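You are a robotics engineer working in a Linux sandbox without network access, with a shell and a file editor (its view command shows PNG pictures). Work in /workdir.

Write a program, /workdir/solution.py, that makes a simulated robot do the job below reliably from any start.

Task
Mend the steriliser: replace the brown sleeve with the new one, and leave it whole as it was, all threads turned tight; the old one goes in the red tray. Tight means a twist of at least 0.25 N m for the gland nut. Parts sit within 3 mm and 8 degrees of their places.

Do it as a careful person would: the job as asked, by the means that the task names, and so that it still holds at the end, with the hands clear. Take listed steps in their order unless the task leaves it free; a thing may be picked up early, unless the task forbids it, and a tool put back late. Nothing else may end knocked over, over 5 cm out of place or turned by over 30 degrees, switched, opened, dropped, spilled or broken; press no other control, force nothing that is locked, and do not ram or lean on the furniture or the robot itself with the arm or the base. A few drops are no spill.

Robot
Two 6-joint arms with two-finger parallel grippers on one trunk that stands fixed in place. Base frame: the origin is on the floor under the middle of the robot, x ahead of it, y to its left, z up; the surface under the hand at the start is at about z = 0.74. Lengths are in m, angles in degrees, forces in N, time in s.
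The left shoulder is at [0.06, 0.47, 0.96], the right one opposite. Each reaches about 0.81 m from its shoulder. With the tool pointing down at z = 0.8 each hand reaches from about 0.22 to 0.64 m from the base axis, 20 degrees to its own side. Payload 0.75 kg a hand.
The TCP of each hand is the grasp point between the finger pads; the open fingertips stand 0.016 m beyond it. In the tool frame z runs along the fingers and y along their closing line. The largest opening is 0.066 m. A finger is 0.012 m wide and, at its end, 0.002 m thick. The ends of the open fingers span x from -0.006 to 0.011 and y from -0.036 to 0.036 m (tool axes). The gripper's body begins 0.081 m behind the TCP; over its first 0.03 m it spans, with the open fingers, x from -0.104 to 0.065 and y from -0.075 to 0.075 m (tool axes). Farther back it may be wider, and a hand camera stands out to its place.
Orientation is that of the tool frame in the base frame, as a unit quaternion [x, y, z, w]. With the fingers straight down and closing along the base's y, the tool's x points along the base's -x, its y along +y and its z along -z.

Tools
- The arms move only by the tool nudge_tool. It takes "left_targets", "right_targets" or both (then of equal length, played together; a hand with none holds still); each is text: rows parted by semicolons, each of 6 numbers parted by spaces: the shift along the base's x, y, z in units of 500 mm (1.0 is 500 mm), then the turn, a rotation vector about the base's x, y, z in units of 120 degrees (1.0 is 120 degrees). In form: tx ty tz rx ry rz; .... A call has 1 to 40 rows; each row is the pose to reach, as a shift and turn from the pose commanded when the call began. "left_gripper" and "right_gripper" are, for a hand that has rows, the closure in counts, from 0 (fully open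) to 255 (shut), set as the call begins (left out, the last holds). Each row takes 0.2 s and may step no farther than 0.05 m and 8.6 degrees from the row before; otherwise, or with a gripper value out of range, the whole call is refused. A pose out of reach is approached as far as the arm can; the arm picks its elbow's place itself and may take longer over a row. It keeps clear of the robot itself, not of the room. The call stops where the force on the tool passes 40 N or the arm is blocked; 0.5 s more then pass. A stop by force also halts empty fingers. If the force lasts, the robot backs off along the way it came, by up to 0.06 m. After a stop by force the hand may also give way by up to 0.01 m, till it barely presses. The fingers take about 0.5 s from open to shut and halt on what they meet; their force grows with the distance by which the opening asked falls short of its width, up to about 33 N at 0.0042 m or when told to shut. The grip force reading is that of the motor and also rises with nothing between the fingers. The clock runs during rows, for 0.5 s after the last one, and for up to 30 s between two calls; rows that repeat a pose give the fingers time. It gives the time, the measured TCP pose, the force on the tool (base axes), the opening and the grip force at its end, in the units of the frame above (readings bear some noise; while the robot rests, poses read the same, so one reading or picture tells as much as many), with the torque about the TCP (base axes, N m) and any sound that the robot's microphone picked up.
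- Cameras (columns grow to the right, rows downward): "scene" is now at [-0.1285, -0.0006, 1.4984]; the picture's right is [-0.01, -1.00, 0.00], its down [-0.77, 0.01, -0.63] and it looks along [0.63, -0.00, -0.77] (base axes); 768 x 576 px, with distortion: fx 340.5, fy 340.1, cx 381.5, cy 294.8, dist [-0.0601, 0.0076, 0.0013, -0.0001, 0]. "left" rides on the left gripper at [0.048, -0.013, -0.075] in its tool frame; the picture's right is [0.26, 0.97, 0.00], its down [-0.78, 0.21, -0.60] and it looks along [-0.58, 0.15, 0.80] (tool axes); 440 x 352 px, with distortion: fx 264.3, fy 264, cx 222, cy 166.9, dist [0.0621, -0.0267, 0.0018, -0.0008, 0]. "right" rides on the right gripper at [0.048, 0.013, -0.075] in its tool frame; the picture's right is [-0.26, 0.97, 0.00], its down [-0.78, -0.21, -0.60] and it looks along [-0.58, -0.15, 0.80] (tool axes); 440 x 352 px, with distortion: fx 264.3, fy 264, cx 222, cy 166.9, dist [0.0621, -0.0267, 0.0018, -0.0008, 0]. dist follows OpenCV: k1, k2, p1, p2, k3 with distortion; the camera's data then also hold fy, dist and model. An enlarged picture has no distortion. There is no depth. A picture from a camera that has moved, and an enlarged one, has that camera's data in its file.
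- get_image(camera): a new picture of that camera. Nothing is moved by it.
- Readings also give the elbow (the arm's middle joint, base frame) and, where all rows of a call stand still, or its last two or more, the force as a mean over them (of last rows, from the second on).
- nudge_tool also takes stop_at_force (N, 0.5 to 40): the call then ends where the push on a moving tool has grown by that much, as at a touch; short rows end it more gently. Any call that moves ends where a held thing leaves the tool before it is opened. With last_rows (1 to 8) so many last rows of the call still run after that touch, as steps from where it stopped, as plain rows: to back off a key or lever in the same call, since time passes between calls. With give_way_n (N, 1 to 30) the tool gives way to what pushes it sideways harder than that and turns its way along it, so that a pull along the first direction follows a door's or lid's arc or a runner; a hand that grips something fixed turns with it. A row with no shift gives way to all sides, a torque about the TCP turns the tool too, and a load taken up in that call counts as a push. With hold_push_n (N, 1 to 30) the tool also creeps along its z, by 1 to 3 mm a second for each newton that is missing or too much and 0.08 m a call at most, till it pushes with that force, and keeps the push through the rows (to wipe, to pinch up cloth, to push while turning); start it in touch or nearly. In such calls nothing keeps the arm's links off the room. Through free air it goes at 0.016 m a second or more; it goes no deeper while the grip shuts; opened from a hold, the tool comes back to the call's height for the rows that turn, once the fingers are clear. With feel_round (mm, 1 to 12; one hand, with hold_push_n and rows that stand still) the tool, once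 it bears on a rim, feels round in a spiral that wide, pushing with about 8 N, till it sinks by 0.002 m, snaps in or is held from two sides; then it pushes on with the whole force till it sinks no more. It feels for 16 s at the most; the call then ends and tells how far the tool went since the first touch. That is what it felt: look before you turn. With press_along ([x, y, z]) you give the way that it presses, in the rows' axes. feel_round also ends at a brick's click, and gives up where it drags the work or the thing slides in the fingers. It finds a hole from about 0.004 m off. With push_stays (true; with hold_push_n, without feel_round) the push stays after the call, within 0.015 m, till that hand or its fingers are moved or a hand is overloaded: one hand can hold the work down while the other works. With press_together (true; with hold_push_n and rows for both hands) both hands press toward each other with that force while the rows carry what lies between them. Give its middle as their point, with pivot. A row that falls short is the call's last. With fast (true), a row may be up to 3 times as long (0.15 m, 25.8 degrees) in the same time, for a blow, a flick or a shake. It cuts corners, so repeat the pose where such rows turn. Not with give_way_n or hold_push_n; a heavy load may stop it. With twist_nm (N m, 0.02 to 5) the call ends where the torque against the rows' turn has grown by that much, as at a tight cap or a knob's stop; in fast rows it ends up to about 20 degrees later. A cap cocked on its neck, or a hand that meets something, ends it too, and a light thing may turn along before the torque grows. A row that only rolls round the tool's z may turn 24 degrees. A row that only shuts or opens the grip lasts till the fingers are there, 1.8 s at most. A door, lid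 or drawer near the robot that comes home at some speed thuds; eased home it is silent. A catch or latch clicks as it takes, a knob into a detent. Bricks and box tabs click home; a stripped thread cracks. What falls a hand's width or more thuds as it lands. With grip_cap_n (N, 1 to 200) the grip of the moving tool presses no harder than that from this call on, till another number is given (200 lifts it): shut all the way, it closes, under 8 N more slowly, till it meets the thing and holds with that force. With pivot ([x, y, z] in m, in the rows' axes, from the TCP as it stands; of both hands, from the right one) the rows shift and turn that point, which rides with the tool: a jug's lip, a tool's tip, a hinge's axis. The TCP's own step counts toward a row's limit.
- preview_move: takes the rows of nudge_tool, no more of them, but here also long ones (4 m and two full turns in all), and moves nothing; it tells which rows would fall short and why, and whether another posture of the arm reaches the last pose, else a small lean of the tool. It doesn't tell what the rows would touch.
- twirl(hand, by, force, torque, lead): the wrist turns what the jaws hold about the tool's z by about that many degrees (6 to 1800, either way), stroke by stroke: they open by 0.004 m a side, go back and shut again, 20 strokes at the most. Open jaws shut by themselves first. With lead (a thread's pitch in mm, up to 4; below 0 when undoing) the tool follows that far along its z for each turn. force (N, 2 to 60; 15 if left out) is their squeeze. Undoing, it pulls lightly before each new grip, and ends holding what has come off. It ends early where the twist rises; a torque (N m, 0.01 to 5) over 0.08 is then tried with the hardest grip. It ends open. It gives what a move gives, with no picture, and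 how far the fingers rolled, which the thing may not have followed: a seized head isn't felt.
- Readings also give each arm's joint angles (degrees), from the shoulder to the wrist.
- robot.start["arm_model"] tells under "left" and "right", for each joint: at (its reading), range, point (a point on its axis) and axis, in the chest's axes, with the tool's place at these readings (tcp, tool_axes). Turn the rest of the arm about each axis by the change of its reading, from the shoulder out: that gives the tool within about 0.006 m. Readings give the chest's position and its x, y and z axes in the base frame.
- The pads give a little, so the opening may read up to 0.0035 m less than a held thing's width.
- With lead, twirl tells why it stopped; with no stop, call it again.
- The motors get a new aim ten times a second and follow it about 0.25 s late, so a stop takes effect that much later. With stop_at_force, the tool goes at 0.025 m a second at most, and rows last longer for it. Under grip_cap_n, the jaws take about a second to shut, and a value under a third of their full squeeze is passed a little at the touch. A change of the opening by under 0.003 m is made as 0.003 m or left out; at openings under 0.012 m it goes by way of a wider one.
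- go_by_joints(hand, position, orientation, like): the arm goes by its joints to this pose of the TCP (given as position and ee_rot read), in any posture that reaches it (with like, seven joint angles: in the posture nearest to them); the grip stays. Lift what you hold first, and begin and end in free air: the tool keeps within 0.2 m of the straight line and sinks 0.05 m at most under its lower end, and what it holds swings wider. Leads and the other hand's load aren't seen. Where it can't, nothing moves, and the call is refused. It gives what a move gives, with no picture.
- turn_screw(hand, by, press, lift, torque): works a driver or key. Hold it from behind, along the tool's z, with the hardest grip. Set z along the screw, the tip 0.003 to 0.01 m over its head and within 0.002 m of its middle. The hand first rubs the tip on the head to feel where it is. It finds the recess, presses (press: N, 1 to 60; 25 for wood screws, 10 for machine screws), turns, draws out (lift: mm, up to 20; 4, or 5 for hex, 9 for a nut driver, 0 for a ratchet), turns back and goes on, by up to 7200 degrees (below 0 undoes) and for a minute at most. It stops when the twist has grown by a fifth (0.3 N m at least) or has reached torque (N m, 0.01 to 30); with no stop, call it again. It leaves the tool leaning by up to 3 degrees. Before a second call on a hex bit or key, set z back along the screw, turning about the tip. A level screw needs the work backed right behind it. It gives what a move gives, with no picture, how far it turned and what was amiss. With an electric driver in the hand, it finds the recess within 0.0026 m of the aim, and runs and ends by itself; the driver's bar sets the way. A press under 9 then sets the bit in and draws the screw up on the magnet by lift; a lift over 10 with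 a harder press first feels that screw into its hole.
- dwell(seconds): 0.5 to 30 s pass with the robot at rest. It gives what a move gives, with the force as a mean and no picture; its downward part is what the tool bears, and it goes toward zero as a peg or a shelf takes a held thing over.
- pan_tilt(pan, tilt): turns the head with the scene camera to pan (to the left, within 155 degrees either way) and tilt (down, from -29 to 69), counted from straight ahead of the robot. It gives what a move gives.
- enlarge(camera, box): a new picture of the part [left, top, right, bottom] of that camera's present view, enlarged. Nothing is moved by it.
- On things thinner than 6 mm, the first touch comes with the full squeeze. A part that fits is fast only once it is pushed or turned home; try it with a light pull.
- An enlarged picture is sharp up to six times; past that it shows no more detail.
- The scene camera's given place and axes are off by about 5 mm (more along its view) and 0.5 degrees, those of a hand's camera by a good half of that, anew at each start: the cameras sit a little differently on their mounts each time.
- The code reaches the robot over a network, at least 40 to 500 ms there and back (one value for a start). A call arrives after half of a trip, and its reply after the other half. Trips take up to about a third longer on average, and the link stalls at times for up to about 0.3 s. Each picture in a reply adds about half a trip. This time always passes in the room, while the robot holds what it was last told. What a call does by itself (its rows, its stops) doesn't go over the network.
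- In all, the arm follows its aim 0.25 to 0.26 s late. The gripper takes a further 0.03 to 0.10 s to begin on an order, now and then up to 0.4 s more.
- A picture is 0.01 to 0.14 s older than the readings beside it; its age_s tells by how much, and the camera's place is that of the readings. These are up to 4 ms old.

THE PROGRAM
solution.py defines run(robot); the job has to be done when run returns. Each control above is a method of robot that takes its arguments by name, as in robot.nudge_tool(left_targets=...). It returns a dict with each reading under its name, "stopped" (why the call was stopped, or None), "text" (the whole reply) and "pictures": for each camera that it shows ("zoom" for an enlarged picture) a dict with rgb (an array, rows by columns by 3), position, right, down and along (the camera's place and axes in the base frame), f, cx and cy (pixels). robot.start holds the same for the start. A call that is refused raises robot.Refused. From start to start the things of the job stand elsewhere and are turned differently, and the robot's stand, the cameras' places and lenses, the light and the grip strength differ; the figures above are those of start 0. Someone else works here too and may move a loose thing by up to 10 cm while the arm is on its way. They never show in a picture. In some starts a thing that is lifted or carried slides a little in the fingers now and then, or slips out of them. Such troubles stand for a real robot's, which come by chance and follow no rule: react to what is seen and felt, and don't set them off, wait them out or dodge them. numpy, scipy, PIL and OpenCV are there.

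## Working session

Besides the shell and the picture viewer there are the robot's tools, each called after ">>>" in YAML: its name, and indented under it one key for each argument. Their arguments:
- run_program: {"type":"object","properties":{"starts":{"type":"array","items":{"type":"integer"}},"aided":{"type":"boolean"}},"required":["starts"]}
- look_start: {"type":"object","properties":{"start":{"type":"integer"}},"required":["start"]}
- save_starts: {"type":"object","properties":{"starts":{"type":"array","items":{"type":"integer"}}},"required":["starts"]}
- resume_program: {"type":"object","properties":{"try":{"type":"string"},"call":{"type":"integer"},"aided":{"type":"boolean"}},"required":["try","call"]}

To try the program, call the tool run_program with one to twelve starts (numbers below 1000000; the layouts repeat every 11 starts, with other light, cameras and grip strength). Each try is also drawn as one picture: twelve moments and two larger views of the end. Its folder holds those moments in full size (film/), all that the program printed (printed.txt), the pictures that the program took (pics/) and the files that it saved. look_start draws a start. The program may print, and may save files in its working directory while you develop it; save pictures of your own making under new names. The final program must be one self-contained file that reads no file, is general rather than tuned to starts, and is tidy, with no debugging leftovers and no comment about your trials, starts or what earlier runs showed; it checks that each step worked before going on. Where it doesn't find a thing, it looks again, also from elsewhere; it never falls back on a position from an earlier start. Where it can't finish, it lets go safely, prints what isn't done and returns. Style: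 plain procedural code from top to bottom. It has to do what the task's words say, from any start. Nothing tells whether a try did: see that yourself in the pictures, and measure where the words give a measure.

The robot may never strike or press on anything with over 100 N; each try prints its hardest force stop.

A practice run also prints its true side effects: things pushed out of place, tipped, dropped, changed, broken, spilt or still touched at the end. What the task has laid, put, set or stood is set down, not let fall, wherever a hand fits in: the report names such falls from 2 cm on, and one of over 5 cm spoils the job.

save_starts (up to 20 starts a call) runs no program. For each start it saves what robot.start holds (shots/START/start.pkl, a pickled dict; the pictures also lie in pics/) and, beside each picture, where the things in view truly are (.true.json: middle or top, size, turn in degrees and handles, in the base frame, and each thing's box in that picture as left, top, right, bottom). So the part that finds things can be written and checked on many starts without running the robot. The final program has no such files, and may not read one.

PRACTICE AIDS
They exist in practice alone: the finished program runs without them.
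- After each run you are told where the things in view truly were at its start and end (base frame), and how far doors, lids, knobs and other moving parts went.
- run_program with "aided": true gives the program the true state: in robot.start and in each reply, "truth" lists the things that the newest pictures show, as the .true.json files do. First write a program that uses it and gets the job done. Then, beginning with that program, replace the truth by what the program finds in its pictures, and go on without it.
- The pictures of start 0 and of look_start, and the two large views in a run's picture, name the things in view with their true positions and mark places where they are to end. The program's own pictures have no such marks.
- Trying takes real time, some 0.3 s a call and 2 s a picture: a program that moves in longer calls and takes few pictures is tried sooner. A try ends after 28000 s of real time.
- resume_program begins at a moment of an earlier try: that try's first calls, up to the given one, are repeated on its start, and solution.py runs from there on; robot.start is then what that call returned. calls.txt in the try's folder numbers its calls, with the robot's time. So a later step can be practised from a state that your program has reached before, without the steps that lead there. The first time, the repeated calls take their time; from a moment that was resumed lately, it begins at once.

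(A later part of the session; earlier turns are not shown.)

```bash
cd /workdir && cat src/p1_geom.py src/p4_motion.py
```

```text
"""Replace the sleeve of a UV steriliser with two camera-guided arms.

All poses are 4x4 matrices in the board frame: the origin lies on the work
board under the steriliser's axis, x points away from the robot, z points up.
"""
from functools import lru_cache
from itertools import product

import cv2
import numpy as np
from scipy.optimize import least_squares
from scipy.spatial import ConvexHull
from scipy.spatial.transform import Rotation

HANDS = ("left", "right")
JOINTS = [0, 1, 3, 4, 5, 6]
UP = np.array([0.0, 0.0, 1.0])
LEVER = np.array([1, 1, 1, 0.15, 0.15, 0.15])     # weighs turns against shifts
BOARD_HEIGHT = 0.75

S = {}      # all that the program has measured so far


class Trouble(Exception):
    """A step did not work or did not check out."""


# ------------------------------------------------------------------ geometry

def unit(v):
    return v / np.maximum(np.linalg.norm(v, axis=-1, keepdims=True), 1e-12)


def norm(v):
    return float(np.linalg.norm(v))


def rot(vector):
    return cv2.Rodrigues(np.asarray(vector, float))[0]


def rotvec(R):
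    return Rotation.from_matrix(R[:3, :3]).as_rotvec()


def pose(p=(0, 0, 0), R=None):
    T = np.eye(4)
    T[:3, 3] = p
    if R is not None:
        T[:3, :3] = R
    return T


def small(x):
    """The pose made of a shift x[:3] and a rotation vector x[3:]."""
    return pose(x[:3], rot(x[3:6]))


def inv(T):
    return pose(-T[:3, :3].T @ T[:3, 3], T[:3, :3].T)


def carry(T, points):
    return np.asarray(points) @ T[:3, :3].T + T[:3, 3]


def raised(T, height):
    return pose((0, 0, height)) @ T


def backed(T, distance):
    return T @ pose((0, 0, -distance))


def spun(T, degrees):
    return T @ pose(R=rot(UP * np.radians(degrees)))


def gap(A, B):
    """Shift and rotation vector, in the outer frame, that lead from A to B."""
    return np.r_[B[:3, 3] - A[:3, 3], rotvec(B[:3, :3] @ A[:3, :3].T)]


def between(A, B, share):
    g = gap(A, B) * share
    return pose(A[:3, 3] + g[:3], rot(g[3:]) @ A[:3, :3])


def squared_up(R):
    u, _, vt = np.linalg.svd(np.asarray(R, float))
    return u @ vt


def pointing(yaw, pitch, roll=0.0):
    """Tool axes: pitch 0 points down, pitch 90 points level along yaw."""
    lean = Rotation.from_euler("ZY", [yaw, -pitch], degrees=True).as_matrix()
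    return lean @ np.diag([-1.0, 1.0, -1.0]) @ rot(UP * np.radians(roll))


def swing(a, b):
    """The shortest rotation that takes direction a to direction b."""
    axis = np.cross(a, b)
    return rot(unit(axis) * np.arctan2(norm(axis), np.dot(a, b)))


def laid_along(T, P):
    """Pose P, turned about its own axis so as to differ least from T."""
    return pose(P[:3, 3], swing(T[:3, 2], P[:3, 2]) @ T[:3, :3])


def tilt(T):
    return float(np.degrees(np.arccos(np.clip(T[2, 2], -1, 1))))


def heading(v):
    return float(np.degrees(np.arctan2(v[1], v[0])))


# ---------------------------------------------------------------- kinematics

def read_arm_models(start):
    chest = pose(start["chest position"], squared_up(np.array(start["chest axes"]).T))
    for hand in HANDS:
        m = start["arm_model"][hand]
        S[hand] = dict(
            zero=np.radians(np.array(m["at"])[JOINTS]),
            limits=np.radians(np.array(m["range"])[JOINTS]),
            points=carry(chest, np.array(m["point"])[JOINTS]),
            axes=unit(np.array(m["axis"])[JOINTS]) @ chest[:3, :3].T,
            tool=chest @ pose(m["tcp"], squared_up(np.array(m["tool_axes"]).T)),
            offsets=np.zeros(6), mount=np.zeros(6), stand=np.zeros(6),
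            slack=np.radians([0.13, 1.0, 0.35, 0.05, 0.08, 0.1]), sag=np.zeros(6))
        S[hand]["sense"] = -np.sign(S[hand]["axes"][5] @ S[hand]["tool"][:3, 2])
    take_reading(start)
    for hand in HANDS:
        S[hand]["aim"] = joints(hand)


def unfold(hand, q):
    """Tool pose, joint axes and joint places (base frame) for joint angles q."""
    arm = S[hand]
    T, axes, points = np.eye(4), [], []
    for axis, point, angle in zip(arm["axes"], arm["points"], q - arm["zero"]):
        axes.append(T[:3, :3] @ axis)
        points.append(carry(T, point))
        R = rot(axis * angle)
        T = T @ pose(point - R @ point, R)
    return T @ arm["tool"], np.array(axes), np.array(points)


def chain(hand, q):
    """Tool pose (base frame) and Jacobian for joint angles q."""
    T, axes, points = unfold(hand, q)
    return T, np.vstack([np.cross(axes, T[:3, 3] - points).T, axes.T])


def take_reading(reply):
    """Note a reply; the joint angles are sharpened by the finer reading of the tool."""
    S["reading"] = reply
    for hand in HANDS:
        q = np.radians(np.array(reply[hand + "_joint angles"])[JOINTS])
        read = pose(reply[hand + "_position"], Rotation.from_quat(reply[hand + "_ee_rot"]).as_matrix())
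        T, J = chain(hand, q)
        J, error = J * LEVER[:, None], gap(T, read) * LEVER
        S[hand].update(q=q + np.linalg.solve(J.T @ J + np.eye(6) * 3e-4, J.T @ error), read=read)


def joints(hand):
    return S[hand]["q"]


def footing(hand):
    """The base frame as this arm's calibration places it."""
    return small(S[hand]["stand"]) @ S["board"]


def true_pose(hand, q):
    return footing(hand) @ chain(hand, q + S[hand]["offsets"])[0]


def tool(hand):
    return true_pose(hand, joints(hand))


def solve(hand, target, q):
    """Joint readings near q that put the tool truly at target, or None."""
    arm = S[hand]
    goal = inv(footing(hand)) @ target
    for _ in range(40):
        T, J = chain(hand, q + arm["offsets"])
        error, J = gap(T, goal) * LEVER, J * LEVER[:, None]
        if norm(error) < 2e-5:
            low, high = (arm["limits"] + np.radians([3, -3])).T
            bent = min(q[2], q[2] + arm["offsets"][2]) > np.radians(17)
            return q if bent and (q > low).all() and (q < high).all() else None
        step = np.linalg.solve(J.T @ J + np.eye(6) * 2e-6, J.T @ error)
        q = q + step * min(1.0, 0.35 / np.abs(step).max())
    return None


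def posture(hand, target):
    """The posture with the elbow up and the wrist bent forward that reaches target, or None."""
    arm = S[hand]
    goal = inv(footing(hand)) @ target
    wrist = goal[:3, 3] - 0.2 * goal[:3, 2]
    if norm(wrist - arm["points"][1]) > 0.615:
        return None
    waist = np.radians(heading(wrist - arm["points"][1])) * np.sign(arm["axes"][0][2])
    q = np.array([waist, 0.2, 1.4, 0.0, 0.0, 0.0])
    T, axes, _ = unfold(hand, q)
    along = np.sign(axes[3] @ T[:3, 2]) * axes[3]
    bend = np.cross(along, goal[:3, 2])
    q[4] = np.arctan2(norm(bend), along @ goal[:3, 2])
    q[3] = np.arctan2(np.cross(axes[4], bend) @ axes[3], axes[4] @ bend)
    T, J = chain(hand, q)
    q[5] = gap(T, goal)[3:] @ J[3:, 5]
    return solve(hand, target, q)


def shoulder(hand):
    return carry(S["board"], S[hand]["points"][1])


def reach_heading(hand, point):
    return heading(np.asarray(point) - shoulder(hand))


# -------------------------------------------------------------------- motion
# The joints stick until their aim leads them by some slack. The program keeps
# count of each arm's aim and learns the slack from where the arm comes to rest.

MOST_SAG = np.radians([0.5, 3.5, 2.0, 1.0, 1.0, 1.0])


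def act(control, **arguments):
    try:
        reply = getattr(S["robot"], control)(**arguments)
    except S["robot"].Refused as refusal:
        raise Trouble("%s was refused: %s" % (control, refusal))
    take_reading(reply)
    acted(control, arguments, reply)  #dbg
    return reply


def opening(hand):
    return S["reading"][hand + "_opening"]


def force(hand):
    return S["board"][:3, :3] @ np.array(S["reading"][hand + "_ft_force"])


def row_text(steps):
    return ";".join(" ".join("%.6f" % v for v in np.r_[s[:3] / 0.5, np.degrees(s[3:]) / 120]) for s in steps)


def anchor(hand):
    """Aim the arm at the posture that it has, so that the aim is known again."""
    arm = S[hand]
    arm["aim"] = joints(hand) + arm["sag"]
    T = chain(hand, arm["aim"])[0]
    return act("go_by_joints", hand=hand, position=T[:3, 3].tolist(),
               orientation=Rotation.from_matrix(T[:3, :3]).as_quat().tolist(),
               like=np.insert(np.degrees(arm["aim"]), 2, 0).tolist())


def send(hand, aims, **options):
    """Play joint aims as rows."""
    arm = S[hand]
    aims = [arm["aim"]] + list(aims)
    dense = [chain(hand, aims[0])[0]]
    for a, b in zip(aims, aims[1:]):
        g = gap(dense[-1], chain(hand, b)[0])
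        if np.array_equal(a[:5], b[:5]):
            n = int(np.degrees(abs(b[5] - a[5])) / 23) + 1
        else:
            n = int(max(norm(g[:3]) / 0.045, np.degrees(norm(g[3:])) / 8)) + 1
        dense += [chain(hand, a + (b - a) * (i + 1) / n)[0] for i in range(n)]
    arm["aim"] = aims[-1]
    while len(dense) > 1:
        count = 1
        while count < min(40, len(dense) - 1) and norm(gap(dense[0], dense[count + 1])[3:]) < 2.75:
            count += 1
        steps = [gap(dense[0], T) for T in dense[1:count + 1]]
        reply = act("nudge_tool", **{hand + "_targets": row_text(steps)}, **options)
        if reply["stopped"] or "out of reach" in reply["text"]:
            reply = dict(reply, stopped=True)
            anchor(hand)
            break
        dense = dense[count:]
    name = load(hand)
    if name and opening(hand) < GRIPS[name]["width"] / 2:
        mislay(name)
        raise Trouble("the %s slipped out of the fingers" % name)
    return reply


def follow(hand, path, free=True, relax=True, **options):
    """Follow joint postures, leading each joint by its slack; the sag is learnt in free air."""
    arm = S[hand]
    slack, sag = arm["slack"], arm["sag"]
    lead, aims = np.clip(arm["aim"] - sag - path[0], -slack, slack), []
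    for before, q in zip(path, path[1:]):
        lead = np.clip(lead + (q - before) * slack / np.radians(0.05), -slack, slack)
        if not aims:
            aims.append(path[0] + sag + lead)
        aims.append(q + sag + lead)
    if np.abs(path[-1] - path[-2]).max() > np.radians(2):
        aims.insert(-1, aims[-1] - 0.3 * (path[-1] - path[-2]))
    ease = np.array([0, 0.7, 0, 0, 0, 0]) * lead
    reply = send(hand, aims + [aims[-1]] + [aims[-1] - ease] * relax, **options)
    if free and not reply["stopped"]:
        far = np.abs(path[-1] - path[0]).max() > np.radians(10)
        miss = np.clip(path[-1] - joints(hand), -0.025, 0.025)
        arm["sag"] = np.clip(sag + miss * (0.9 if far else 0.5), -MOST_SAG, MOST_SAG)
        if not far and abs(lead[1]) == slack[1]:
            slack[1] = np.clip(slack[1] + 0.4 * miss[1] * np.sign(lead[1]), np.radians(0.5), np.radians(1.6))
    return reply


def straight_path(hand, start, target, step):
    """Postures that take the tool from posture start straight to target, or None."""
    here = true_pose(hand, start)
    g = gap(here, target)
    n = int(max(norm(g[:3]) / step, np.degrees(norm(g[3:])) / (step * 200))) + 1
    path = [start]
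    for i in range(n):
        path.append(solve(hand, between(here, target, (i + 1) / n), path[-1]))
        if path[-1] is None:
            return None
    return path


def glide(hand, target, step=0.02, **options):
    """Move the tool along a straight line, by step metres a row."""
    path = straight_path(hand, joints(hand), target, step)
    if path is None:
        raise Trouble("the %s arm cannot reach a pose that it needs" % hand)
    return follow(hand, path, **options)


def settle(hand, target, point=(0, 0, 0), within=(0.0007, 0.0007, 0.0014), tries=4):
    """Correct what is left, till the given point of the tool is in its place."""
    for _ in range(tries):
        here = tool(hand)
        miss = carry(target, point) - carry(here, point)
        say("settle", hand, miss * 1000, gap(here, target)[3:] * 57.3, np.degrees(S[hand]["sag"]), np.degrees(S[hand]["slack"][1]))  #dbg
        if norm(miss / within) < 1 and norm(gap(here, target)[3:]) < np.radians(0.8):
            break
        glide(hand, target)


def joint_path(hand, start, end):
    g = gap(true_pose(hand, start), true_pose(hand, end))
    n = int(max(norm(g[:3]) / 0.03, np.degrees(np.abs(end - start).max()) / 6)) + 1
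    return [start + (end - start) * i / n for i in range(n + 1)]


def fingers(hand, width, squeeze=200):
    """Open the fingers to this width; a width of 0 shuts them with that squeeze."""
    counts = int(np.clip(255 * (1 - width / 0.066), 0, 255))
    rows = row_text([np.zeros(6)] * (7 if width == 0 else 3))
    return act("nudge_tool", **{hand + "_targets": rows, hand + "_gripper": counts}, grip_cap_n=squeeze)


def rolled(hand, q):
    """The last joint's angle in degrees, counted the way that undoes a thread."""
    return np.degrees(q[5]) * S[hand]["sense"]


def roll(hand, angles, **options):
    """Turn the last joint alone to this angle, or through these angles."""
    arm = S[hand]
    return send(hand, [np.r_[arm["aim"][:5], angle * arm["sense"]] for angle in np.radians(np.atleast_1d(angles))],
                **options)


def strain(q):
    """How awkward a posture is: near full stretch, a straight wrist or a joint's end."""
    if q is None or q[2] < np.radians(20) or q[4] < np.radians(18):
        return np.inf
    q = np.degrees(q)
    over = np.array([42 - q[2], 38 - q[4], q[4] - 105, abs(q[3]) - 135, abs(q[5]) - 135]).clip(0) / 12
    return float(over @ over + (q[3] / 100) ** 2 + (q[5] / 150) ** 2)


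def eased(hand, T, q, most=20, point=None):
    """The posture near q for pose T, leant about the point as little as the arm's reach allows."""
    point = T[:3, 3] if point is None else point
    axis = np.cross(unit((point - shoulder(hand)) * (1, 1, 0)), UP)
    for lean in range(0, most + 1, 4):
        found = solve(hand, pose(point, rot(axis * np.radians(lean))) @ pose(-point) @ T, q)
        if strain(found) < np.inf and (found[2] > np.radians(26) or lean + 4 > most):
            return found
    return None


def room_along(hand, path):
    """The room that the hand and its load have at each posture of a path."""
    points, name, rooms = obstacles(hands=[other(hand)]), load(hand), []
    for q in path:
        T = true_pose(hand, q)
        room, lowest = arm_room(hand, q, round(opening(hand), 3), points), carry(T, [UP * 0.016])
        if name:
            P = T @ S["things"][name][1]
            room, lowest = min(room, part_room(name, P, points)), np.vstack([lowest, ends(name, P)])
        rooms.append(min(room, (lowest[:, 2] - ground(lowest)).min()))
    return np.array(rooms)


def travel(hand, goal):
    """Go to a posture by the lowest way that keeps clear of all known things."""
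    start, ways = joints(hand), []
    if np.abs(goal - start).max() < np.radians(3):
        return
    heights = (0, 0.04, 0.08, 0.13, 0.18, 0.24)
    above = [[eased(hand, raised(true_pose(hand, q), h), q, 32) if h else q for h in heights] for q in (start, goal)]
    for i, j in sorted(product(range(len(heights)), repeat=2), key=sum):
        stops = [start, above[0][i], above[1][j], goal]
        if any(q is None for q in stops):
            continue
        legs = [joint_path(hand, a, b) for a, b in zip(stops, stops[1:]) if a is not b]
        probes = [a + (b - a) * k / 3 for leg in legs for a, b in zip(leg, leg[1:]) for k in range(3)] + [goal]
        rooms, places = room_along(hand, probes), np.array([true_pose(hand, q)[:2, 3] for q in probes])
        needs = [rooms[k] - 0.004 + 0.4 * np.linalg.norm(places - places[k], axis=1) for k in (0, -1)]
        ways.append(((rooms - np.minimum(np.minimum(*needs), 0.03)).min(), sum(legs, [])))
        if ways[-1][0] >= 0:
            break
    spare, path = max(ways, key=lambda way: way[0])
    say("travel", hand, len(ways), spare, len(path))  #dbg
    if spare < -0.02:
        raise Trouble("the %s arm has no clear way" % hand)
    if follow(hand, path)["stopped"]:
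        raise Trouble("the %s arm was stopped on its way" % hand)


def rest(hand):
    travel(hand, rest_posture(hand))
```

```bash
cd /workdir && cat src/p5_survey.py src/p6_find.py
```

```text
# ----------------------------------------- finding the work, calibrating the arms

def fixtures():
    return placed(at_rest())


def rest_posture(hand):
    side = 1 if hand == "left" else -1
    return posture(hand, S["board"] @ pose((0.27, 0.44 * side, 1.10), pointing(0, 20)))


def find_board():
    """Find the steriliser by its blue nut beside the red tray, and set the board frame."""
    S["things"] = {"board": (None, np.eye(4)), "chamber": ("board", np.eye(4))}
    for name in ("old sleeve", "nut", "lamp", "cover"):
        S["things"][name] = ("chamber", pose(UP * SEATS[name]))
    for pan, down in ((0, 48), (25, 48), (-25, 48), (0, 62), (0, 34)):
        act("pan_tilt", pan=pan, tilt=down)
        view, found = picture("scene"), []
        for red, _ in blobs(view, "red")[:2]:
            tray = at_height(view, red, 0.012)
            for blue, _ in blobs(view, "blue")[:8]:
                nut = at_height(view, blue, 0.145)
                nut = (nut + 0.014 * unit((nut - view["pose"][:3, 3]) * (1, 1, 0))) * (1, 1, 0)
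                if abs(norm((tray - nut)[:2]) - norm(TRAY_OFFSET)) > 0.11:
                    continue
                for yaw in (heading(tray - nut) - heading(TRAY_OFFSET), 0.0):
                    guess = pose(nut, rot(UP * np.radians(yaw)))
                    note("tray", "board", pose(carry(inv(guess), tray) * (1, 1, 0)))
                    T, share = fit(fixtures(), [view], guess, near(guess, (0.01, 0.01, 0.002), (0.2, 0.2, 3)),
                                   (0.02, 0.012, 0.008, 0.005))
                    found.append((share, T, frame("tray")))
        if found and max(f[0] for f in found) > 0.4:
            _, T, tray = max(found, key=lambda f: f[0])
            note("tray", "board", tray)
            level = pose(T[:3, 3], rot(UP * rotvec(T)))
            S["head"] = inv(view["pose"]) @ level @ inv(T) @ view["pose"]
            S["board"] = inv(level) @ S["board"]
            return
    raise Trouble("the steriliser was not found")


def aim_head():
    """Turn the head to the board and learn the scene camera's true pose."""
    middle = carry(inv(S["board"]), (0, 0, 0.12)) - S["lens", "scene"]["read"][:3, 3]
    act("pan_tilt", pan=heading(middle), tilt=float(np.degrees(np.arctan2(-middle[2], norm(middle[:2])))))
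    picture("scene")
    views = [close_up("scene", [(-0.2, -0.26, 0), (-0.2, 0.26, 0), (0.12, 0, 0.19)]),
             close_up("scene", [(-0.1, 0.2, 0), (-0.06, -0.07, 0), (0, 0, 0.19)])]
    for reaches in ((0.012, 0.008, 0.004, 0.002), (0.002, 0.001)):
        T, share = fit(fixtures(), views, np.eye(4), near(np.eye(4), 0.01, 0.7), reaches)
        for view in views + [S["lens", "scene"]]:
            view["pose"] = inv(T) @ view["pose"]
        S["head"] = inv(S["board"] @ views[0]["read"]) @ views[0]["pose"]
        find_tray(views[0])
    say("head", share, frame("tray")[:3, 3] * 1000)  #dbg
    if share < 0.4:
        raise Trouble("the work board could not be measured")


def find_tray(view):
    for red, _ in blobs(view, "red")[:1]:
        middle, old = at_height(view, red, 0.012) * (1, 1, 0), frame("tray")
        guess = old if norm(middle - old[:3, 3]) < 0.015 else pose(middle, old[:3, :3])
        T, share = fit([(SHAPES["tray"], np.eye(4))], [view], guess, near(guess, (0.02, 0.02, 1e-4), (0.01, 0.01, 15)),
                       (0.015, 0.008, 0.004, 0.002), placed(at_rest(["tray"])))
        if share > 0.4:
            note("tray", "board", T)
            return True
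    return False


def search_turn(view, span):
    """Turn a hand camera's pose till the board's edges best meet the picture's."""
    points, _, normals, _ = visible_edges(view, fixtures(), np.eye(4), [])
    every = max(len(points) // 300, 1)
    local, normals = carry(inv(view["pose"]), points[::every]), normals[::every]
    maps = edge_maps(view, 1.8)
    fine = np.radians(np.arange(-span, span + 0.1, 0.6))
    best = (-np.inf, None)
    for roll in np.radians(np.arange(-span, span + 0.1, 1.5)):
        turns = Rotation.from_rotvec([(a, b, roll) for a in fine for b in fine]).as_matrix()
        scores = edge_scores(view, maps, to_pixels(view, local @ turns), normals[None]).sum(1)
        best = max(best, (scores.max(), turns[scores.argmax()]), key=lambda b: b[0])
    view["pose"] = view["pose"] @ pose(R=best[1])


def camera_pose(hand, view, x):
    """Where the arm's errors x put the camera of this view."""
    bare = inv(chain(hand, view["joints"])[0]) @ view["read"]
    return small(x[12:]) @ S["board"] @ chain(hand, view["joints"] + x[:6])[0] @ bare @ small(x[6:12])


def sight(hand, view, span):
    """Learn from a hand camera's picture where the hand truly was."""
    arm = S[hand]
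    view["pose"] = told_pose = camera_pose(hand, view, np.r_[arm["offsets"], arm["mount"], arm["stand"]])
    if span:
        search_turn(view, span)
    eye = view["pose"][:3, 3]
    T, view["share"] = fit(fixtures(), [view], np.eye(4), lambda P: (carry(inv(P), eye) - eye) / 0.008,
                           (0.012, 0.008, 0.005, 0.003, 0.002) if span else (0.005, 0.003, 0.002))
    view["pose"] = inv(T) @ view["pose"]
    say("sight", hand, view["id"], view["share"], gap(told_pose, view["pose"]) * ([1000] * 3 + [57.3] * 3))  #dbg


def calibrate(hand, views):
    """Fit the joints' zero errors, the camera's seat and the arm's stand to the sightings."""
    arm = S[hand]
    mark = np.array([0, 0, 0.1])
    spread = np.r_[np.radians([3, 2, 2, 5, 3, 2]), [0.003] * 3, np.radians([0.3] * 3),
                   [0.008, 0.008, 0.008], np.radians([0.15, 0.15, 0.5])]

    def residuals(x):
        errors = [camera_pose(hand, view, x) @ inv(view["pose"]) for view in views]
        return np.concatenate([x / spread] + [np.r_[(carry(E, mark) - mark) / 0.0007, rotvec(E) / np.radians(0.2)]
                                              for E in errors])

    result = least_squares(residuals, np.r_[arm["offsets"], arm["mount"], arm["stand"]], loss="soft_l1",
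                           f_scale=2, x_scale=0.01)
    arm["offsets"], arm["mount"], arm["stand"] = np.split(result.x, 3)
    say("cal", hand, np.degrees(arm["offsets"]), arm["mount"] * ([1000] * 3 + [57.3] * 3), arm["stand"] * ([1000] * 3 + [57.3] * 3), "miss", np.linalg.norm(result.fun[18:].reshape(-1, 6), axis=1))  #dbg
    return np.linalg.norm(result.fun[18:].reshape(-1, 6), axis=1)


def survey(hand):
    """Look at the board from several postures to calibrate the arm."""
    side = 1 if hand == "left" else -1
    yaw, views = reach_heading(hand, (0, 0, 0)), []
    for back, height, turn, pitch, roll in (
            (0.21, 0.32, 0, 10, 0), (0.22, 0.28, -30 * side, 25, 0), (0.16, 0.27, 0, 25, 0),
            (0.20, 0.28, 35 * side, 25, 0), (0.13, 0.27, 0, 0, 0), (0.09, 0.27, 0, 15, 70), (0.09, 0.27, 0, 15, -70),
            (0.08, 0.28, 0, 45, -160)):
        way = rot(UP * np.radians(yaw + turn))[:, 0]
        for extra in np.arange(0, 0.2, 0.02):
            place = UP * height - back * way - extra * rot(UP * np.radians(yaw))[:, 0]
            q = posture(hand, pose(place, pointing(yaw + turn, pitch + 100 * extra, roll)))
            if q is not None and q[2] > np.radians(30) and q[4] > np.radians(20):
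                follow(hand, joint_path(hand, joints(hand), q))
                known = [view for view in views if view["share"] > 0.45]
                views.append(picture(hand))
                sight(hand, views[-1], 4.5 if known else 9)
                if views[-1]["share"] > 0.45:
                    calibrate(hand, known + views[-1:])
                break
    follow(hand, joint_path(hand, joints(hand), rest_posture(hand)))
    for view in views:
        sight(hand, view, 0)
    known = [view for view in views if view["share"] > 0.45]
    if len(known) < 4 or np.median(calibrate(hand, known)) > 4:
        raise Trouble("the %s arm could not be calibrated" % hand)


def get_ready(robot):
    S.clear()
    S.update(robot=robot, things={}, fast=set(), head=np.eye(4), board=pose((0, 0, -BOARD_HEIGHT)))
    read_arm_models(robot.start)
    for hand in HANDS:
        anchor(hand)
        follow(hand, joint_path(hand, joints(hand), rest_posture(hand)))
    find_board()
    aim_head()
    for hand in HANDS:
        survey(hand)


# ------------------------------------------------------------- finding the parts
# Marks tell a part from its surroundings: weights on the logarithms of red, green
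# and blue, points that stand out by them, and the step to either side of those.

def along_axis(low, high):
    return np.outer(np.linspace(low, high, 8), UP)


RING_MARK = ((-0.7, -0.7, -0.7), np.array([(0.0135 * np.cos(a), 0.0135 * np.sin(a), 0.128)
                                           for a in np.linspace(-1, 1, 7)]), (0.002, 0, -0.007))
MARKS = {
    "new sleeve": [RING_MARK, ((-8, 0, 8), along_axis(0.01, 0.105), (0, 0.015, 0))],
    "old sleeve": [RING_MARK, ((0, 4, -4), along_axis(0.01, 0.105), (0, 0.015, 0))],
    "lamp": [((0, 0, 2.2), along_axis(0.135, 0.147), (0, 0.02, 0)),
             ((0, -4.5, 4.5), along_axis(0.07, 0.115), (0, 0.011, 0))],
    "nut": [((-1, 0, 1), along_axis(0.002, 0.012) + (0.018, 0, 0), (0, 0.03, 0))],
    "cover": [((-0.5, -0.5, -0.5), along_axis(0.005, 0.03), (0, 0.027, 0))],
}
WORK_AREA = np.array([(-0.26, -0.34), (0.24, 0.41)])


def resting_poses(name, guesses, eye):
    """Poses of a part on the surface from rows of x, y (of its first mark), tilt and heading."""
    x, y, lean, way = guesses.T
    axis = np.c_[np.sin(lean) * np.cos(way), np.sin(lean) * np.sin(way), np.cos(lean)]
    foot = np.c_[x, y, 0 * x] - axis * MARKS[name][0][1][:, 2].mean()
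    foot[:, 2] = ground(foot) + 0.85 * SIZES[name][0] * np.sin(lean)
    side = unit(np.cross(axis, eye - foot))
    poses = np.tile(np.eye(4), (len(x), 1, 1))
    poses[:, :3] = np.stack([np.cross(side, axis), side, axis, foot], -1)
    return poses


def pixels_of(view, poses, points):
    local = (inv(view["pose"]) @ poses)[:, :3].astype(np.float32)
    return to_pixels(view, np.c_[points, np.ones(len(points))].astype(np.float32) @ local.transpose(0, 2, 1))


def mark_maps(view, name):
    logs = np.log(cv2.GaussianBlur(view["rgb"].astype(np.float32), (0, 0), 1.0) + 8)
    return [logs @ np.array(weights, np.float32) for weights, _, _ in MARKS[name]]


def mark_scores(view, name, maps, poses):
    """How well each pose's marks show, from 0 to 1."""
    scores = []
    for values, (_, points, step) in zip(maps, MARKS[name]):
        pixels = [pixels_of(view, poses, points + k * np.array(step)) for k in (0, 1, -1)]
        at = [np.round(p * inside(view, p)[..., None]).astype(int) for p in pixels]
        middle, a, b = (values[p[..., 1], p[..., 0]] for p in at)
        scores.append((np.clip(middle - np.maximum(a, b), 0, 1) * inside(view, pixels[0])).mean(1))
    return np.mean(scores, 0) / 2 + np.min(scores, 0) / 2


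def candidates(views, name):
    """The likeliest poses, by all the views, of a part that stands, leans or lies anywhere in the first."""
    random, view, eye = np.random.default_rng(0), views[0], views[0]["pose"][:3, 3]
    looks = [(view, mark_maps(view, name), edge_maps(view, 1.5)) for view in views]
    maps, (points, tangents) = looks[0][1], edges(SHAPES[name], np.array([0.5, 0, 0.5]), 0.006)

    def scores_in(look, guesses):
        poses = resting_poses(name, guesses, look[0]["pose"][:3, 3])
        pixels = pixels_of(look[0], poses, points)
        along = pixels_of(look[0], poses, points + 0.002 * tangents) - pixels
        outline = edge_scores(look[0], look[2], pixels, along[..., ::-1] * (1, -1)).clip(-0.2, 1).mean(1)
        return mark_scores(look[0], name, look[1], poses) + outline

    def scores(guesses):
        within = ((guesses[:, :2] > WORK_AREA[0]) & (guesses[:, :2] < WORK_AREA[1])).all(1)
        return sum(scores_in(look, guesses) for look in looks) * within

    marks, step = MARKS[name][0][1:]
    width = int(1.5 * norm(step) * view["focal"][0] / norm(eye)) | 1
    odds = cv2.morphologyEx(maps[0], cv2.MORPH_TOPHAT, np.ones((width, width))).clip(0, 1).astype(float) ** 3
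    count = 120000
    rows, columns = np.unravel_index(random.choice(odds.size, count, p=odds.ravel() / odds.sum()), odds.shape)
    lean = np.radians(random.uniform(-30, 150, count).clip(0, 90)) * (SIZES[name][1] > 0.1)
    spots = at_height(view, np.c_[columns, rows], marks[:, 2].mean() * np.cos(lean) + 0.012 * np.sin(lean))
    spots -= unit((eye - spots) * (1, 1, 0)) * (marks[:, 0].mean() * np.cos(lean))[:, None]
    guesses = np.c_[spots[:, :2], lean, random.uniform(0, 2 * np.pi, count)]
    guesses = guesses[np.argsort(-mark_scores(view, name, maps, resting_poses(name, guesses, eye)))[:20000]]
    for kept, spread in ((120, 1.0), (60, 0.7), (30, 0.4), (15, 0.25), (12, 0)):
        guesses = guesses[np.argsort(-scores(guesses))]
        cells = np.round(np.c_[guesses[:, :2] / 0.025, guesses[:, 2] / 0.5])
        best = guesses[np.sort(np.unique(cells, axis=0, return_index=True)[1])[:kept]]
        guesses = np.repeat(best, 6000 // kept, 0)
        noise = spread * random.normal(0, (0.004, 0.004, 0.1, 0.1), guesses.shape)
        noise[:, 2] *= guesses[:, 2] % (np.pi / 2) > 0
        guesses = np.vstack([best, guesses + noise])
        guesses[:, 2] = guesses[:, 2].clip(0, np.pi / 2)
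    say("cand", name, scores(best), best * (1000, 1000, 57.3, 57.3))  #dbg
    return resting_poses(name, best, eye)


def middle_of(name):
    return frame(name) @ pose(UP * SIZES[name][1] / 2)


def match(name, views, shift, degrees, about=None):
    """Where a thing fits the views best, about so far from where it is believed to be.

    Returns that pose and the share of the thing's edges that show there.
    """
    P, things = frame(name), placed(family(name), name)
    blockers = placed([thing for thing in S["things"] if thing not in family(name)])
    about = pose(middle_of(name)[:3, 3]) if about is None else about
    spread = np.r_[np.broadcast_to(shift, 3), np.radians(np.broadcast_to(degrees, 3))]
    looks = []
    for view in views:
        view["found"] = np.zeros(0)
        points, _, normals, scale = visible_edges(view, things, P, blockers)
        every = len(points) // 200 + 1
        if len(points) > 5:
            maps = edge_maps(view, max(1.5, scale * (0.0006 + spread[:3].max() / 25)))
            looks.append((view, maps, carry(inv(about), points[::every]), normals[None, ::every]))
    if not looks:
        return P, 0.0
    random, best = np.random.default_rng(0), np.zeros((1, 6))
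    for share, count in ((1, 8000), (0.3, 3000), (0.1, 1500)):
        x = np.vstack([best, best[random.integers(len(best), size=count)] + share * random.normal(0, spread, (count, 6))])
        poses = np.tile(np.eye(4), (len(x), 1, 1))
        poses[:, :3] = np.dstack([Rotation.from_rotvec(x[:, 3:]).as_matrix(), x[:, :3]])
        scores = sum(edge_scores(view, maps, pixels_of(view, about @ poses, points), normals).sum(1) / max(len(points), 70)
                     for view, maps, points, normals in looks)
        best = x[np.argsort(-scores * np.exp(-0.01 * ((x / spread) ** 2).sum(1)))[:20]]
    start = about @ small(best[0]) @ inv(about) @ P
    T, share = fit(things, views, start, near(P, spread[:3] / 3, np.degrees(spread[3:]) / 3, about), (0.003, 0.002, 0.0012), blockers)
    say("match", name, [(view["id"], len(view["found"]), round(float(view["found"].sum()) / max(len(view["found"]), 1), 2)) for view in views], round(share, 2), "moved", gap(P, T) * ([1000] * 3 + [57.3] * 3), err(name, T))  #dbg
    return T, share


def shows(name, view, P):
    """How well a part's marks show at pose P, from 0 to 1."""
    to_eye = carry(inv(P), view["pose"][:3, 3])
    return float(mark_scores(view, name, mark_maps(view, name), spun(P, heading(to_eye))[None])[0])


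def register(view):
    """Correct a hand camera's pose by the chamber in its picture."""
    T, share = match("chamber", [view], 0.002, 0.15)
    if share > 0.3:
        view["pose"] = frame("chamber") @ inv(T) @ view["pose"]
    return view


def watch(hand, point, keep_off=()):
    """Bring a hand's camera to where it sees the point from the side."""
    points, options = np.vstack([obstacles(hands=[other(hand)])] + list(keep_off)), []
    solids = placed(at_rest(["new sleeve"])) + arm_solids(other(hand), joints(other(hand)), 0.04)
    for turn, pitch, distance in product(range(30, 151, 15), (35, 20, 5), (0.27, 0.34)):
        T = pose(point, pointing(turn if hand == "right" else -turn, pitch)) @ pose(-HAND_EYE - distance * HAND_GAZE)
        q, eye = posture(hand, T), carry(T, HAND_EYE)
        if strain(q) < np.inf and T[2, 3] > 0.12 and arm_room(hand, q, 0.066, points) > 0.035:
            column = point + along_axis(-0.02, 0.02)
            unseen = (blocked(column + 0.04 * unit(eye - point), eye, solids).mean()
                      + head_blocked(column, arm_solids(hand, q, 0.066)))
            options.append((strain(q) + 9 * unseen + ((turn - 85) / 25) ** 2 + (35 - pitch) / 15 + 10 * distance, q))
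    if options:
        travel(hand, min(options, key=lambda option: option[0])[1])
    return bool(options)


def taken(name, P):
    """Whether another known part fills the place of this one at P."""
    axis = carry(P, along_axis(0.2, 0.8) * SIZES[name][1])
    return any(part_room(part, frame(part), axis) < 0 for part in at_rest([name]) if part in GRIPS)


def confirm(name, views, loose=False):
    """Check that a part at rest is where it is believed to be, and sharpen that."""
    if parent_of(name) == "chamber":
        T, share = match(name, views, (0.0005, 0.0005, 0.004), 0.5)
        found = share > 0.35
    else:
        if not loose and tilt(frame(name)) < 6:
            foot = middle_of(name)[:3, 3] - UP * SIZES[name][1] / 2
            note(name, "board", pose(np.r_[foot[:2], ground(foot) if abs(foot[2] - ground(foot)) < 0.005 else foot[2]]))
        leeway = ((0.008, 0.008, 0.005), 6) if loose else ((0.004, 0.004, 0.001), (0.2, 0.2, 3))
        T, share = match(name, views, *leeway)
        marked = max(shows(name, view, T) for view in views) > 0.15
        say("confirm", name, share, max(shows(name, view, T) for view in views))  #dbg
        agreed = len(views) == 1 or all(view["found"].mean() > 0.41 for view in views if len(view["found"]) > 20)
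        found = (share > 0.35 and marked or share > 0.6 and not loose) and agreed and not taken(name, T)
    if found:
        note(name, parent_of(name), T)
    return found


def look_down(point, but=()):
    """Bring the camera of a hand to see the point from above and from the side; gives that hand, or None."""
    solids, options = placed(at_rest(but)), [(12, None, None)]
    for hand, turn, pitch in product(HANDS, (70, 50, 90, 30), (15, 30)):
        T = pose(point, pointing(turn if hand == "right" else -turn, pitch)) @ pose(-HAND_EYE - 0.34 * HAND_GAZE)
        T = raised(T, max(0.26 - T[2, 3], 0))
        q, unseen = posture(hand, T), blocked(point + along_axis(0, 0.05), carry(T, HAND_EYE), solids).mean()
        options.append((strain(q) + 6 * unseen + abs(turn - 70) / 20, hand, q))
    _, hand, q = min(options, key=lambda option: option[0])
    if hand:
        rest(other(hand))
        travel(hand, q)
    return hand


def cross_check(name, view):
    """Look at a likely part from a second side, and place it by both views."""
    hand = look_down(middle_of(name)[:3, 3], [name])
    if hand is None:
        return True
    for P in (candidates([view, picture(hand)], name)[0], frame(name)):
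        note(name, "board", P)
        views = [view, close_up(hand, ends(name), 0.03)]
        if confirm(name, views, loose=True):
            confirm(name, views)
            return True
    return False


def overlook(point):
    """Get a camera ready: a hand's above the point, or with no point the head's. Gives that camera."""
    if point is not None:
        return look_down(np.array(point))
    for hand in HANDS:
        rest(hand)
    return "scene"


def distinct(name, poses):
    """The first few of the poses that are free and differ from one another."""
    kept = []
    for P in poses:
        if not taken(name, P) and all(norm(ends(name, P) - ends(name, Q)) > 0.03 for Q in kept):
            kept.append(P)
    return kept[:5]


def search(name):
    """Look all over the work area for a part, from the head and then from the hands."""
    last = [frame(name)] if name in S["things"] else []
    S["things"].pop(name, None)
    for point in (None, (0.03, 0.12, 0.05), (0.03, -0.1, 0.05), (-0.12, 0.22, 0.05), (-0.12, -0.1, 0.05), None):
        camera = overlook(point)
        if camera is None:
            continue
        whole = close_up(camera, box(*WORK_AREA.T, (0.03,))) if camera == "scene" else picture(camera)
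        for P in distinct(name, last + list(candidates([whole], name))):
            overlook(point)
            note(name, "board", P)
            view = close_up(camera, ends(name), 0.035)
            if confirm(name, [view], loose=True) and cross_check(name, view):
                return
            del S["things"][name]
    raise Trouble("the %s was not found" % name)


def whole_view(camera, name):
    return close_up(camera, np.vstack([carry(frame(name), SKINS[name]), ends(name)]), 0.01)


def has_moved(name, cameras):
    """Whether the cameras that can see the place of the chamber or the tray all miss it there."""
    missed = False
    for camera in cameras:
        view = whole_view(camera, name)
        T, share = match(name, [view], (0.003, 0.003, 1e-4), (0.01, 0.01, 2))
        if share > 0.35 and norm(gap(frame(name), T)[:3]) < 0.005:
            return False
        missed |= len(view["found"]) > 80
    return missed


def locate_fixture(name):
    """Measure the chamber or the tray, which may have been pushed elsewhere."""
    for shift in (0, 0.05, 0.05, 0.08):
        if shift:
            for hand in HANDS:
                rest(hand)
            T, share = match(name, [close_up("scene", ends(name), 0.22)], (shift, shift, 1e-4), (0.01, 0.01, 10))
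            if share > 0.3:
                note(name, "board", T)
        view = whole_view("scene", name)
        T, share = match(name, [view], (0.003, 0.003, 1e-4), (0.01, 0.01, 3))
        if share > 0.4 and len(view["found"]) > 40:
            note(name, "board", T)
            return
    raise Trouble("the %s was not found" % name)


def locate(name, afresh=False):
    """Find a part, where it was last or else anywhere."""
    if afresh or name not in S["things"] or not confirm(name, [close_up("scene", ends(name), 0.025)]):
        search(name)
```

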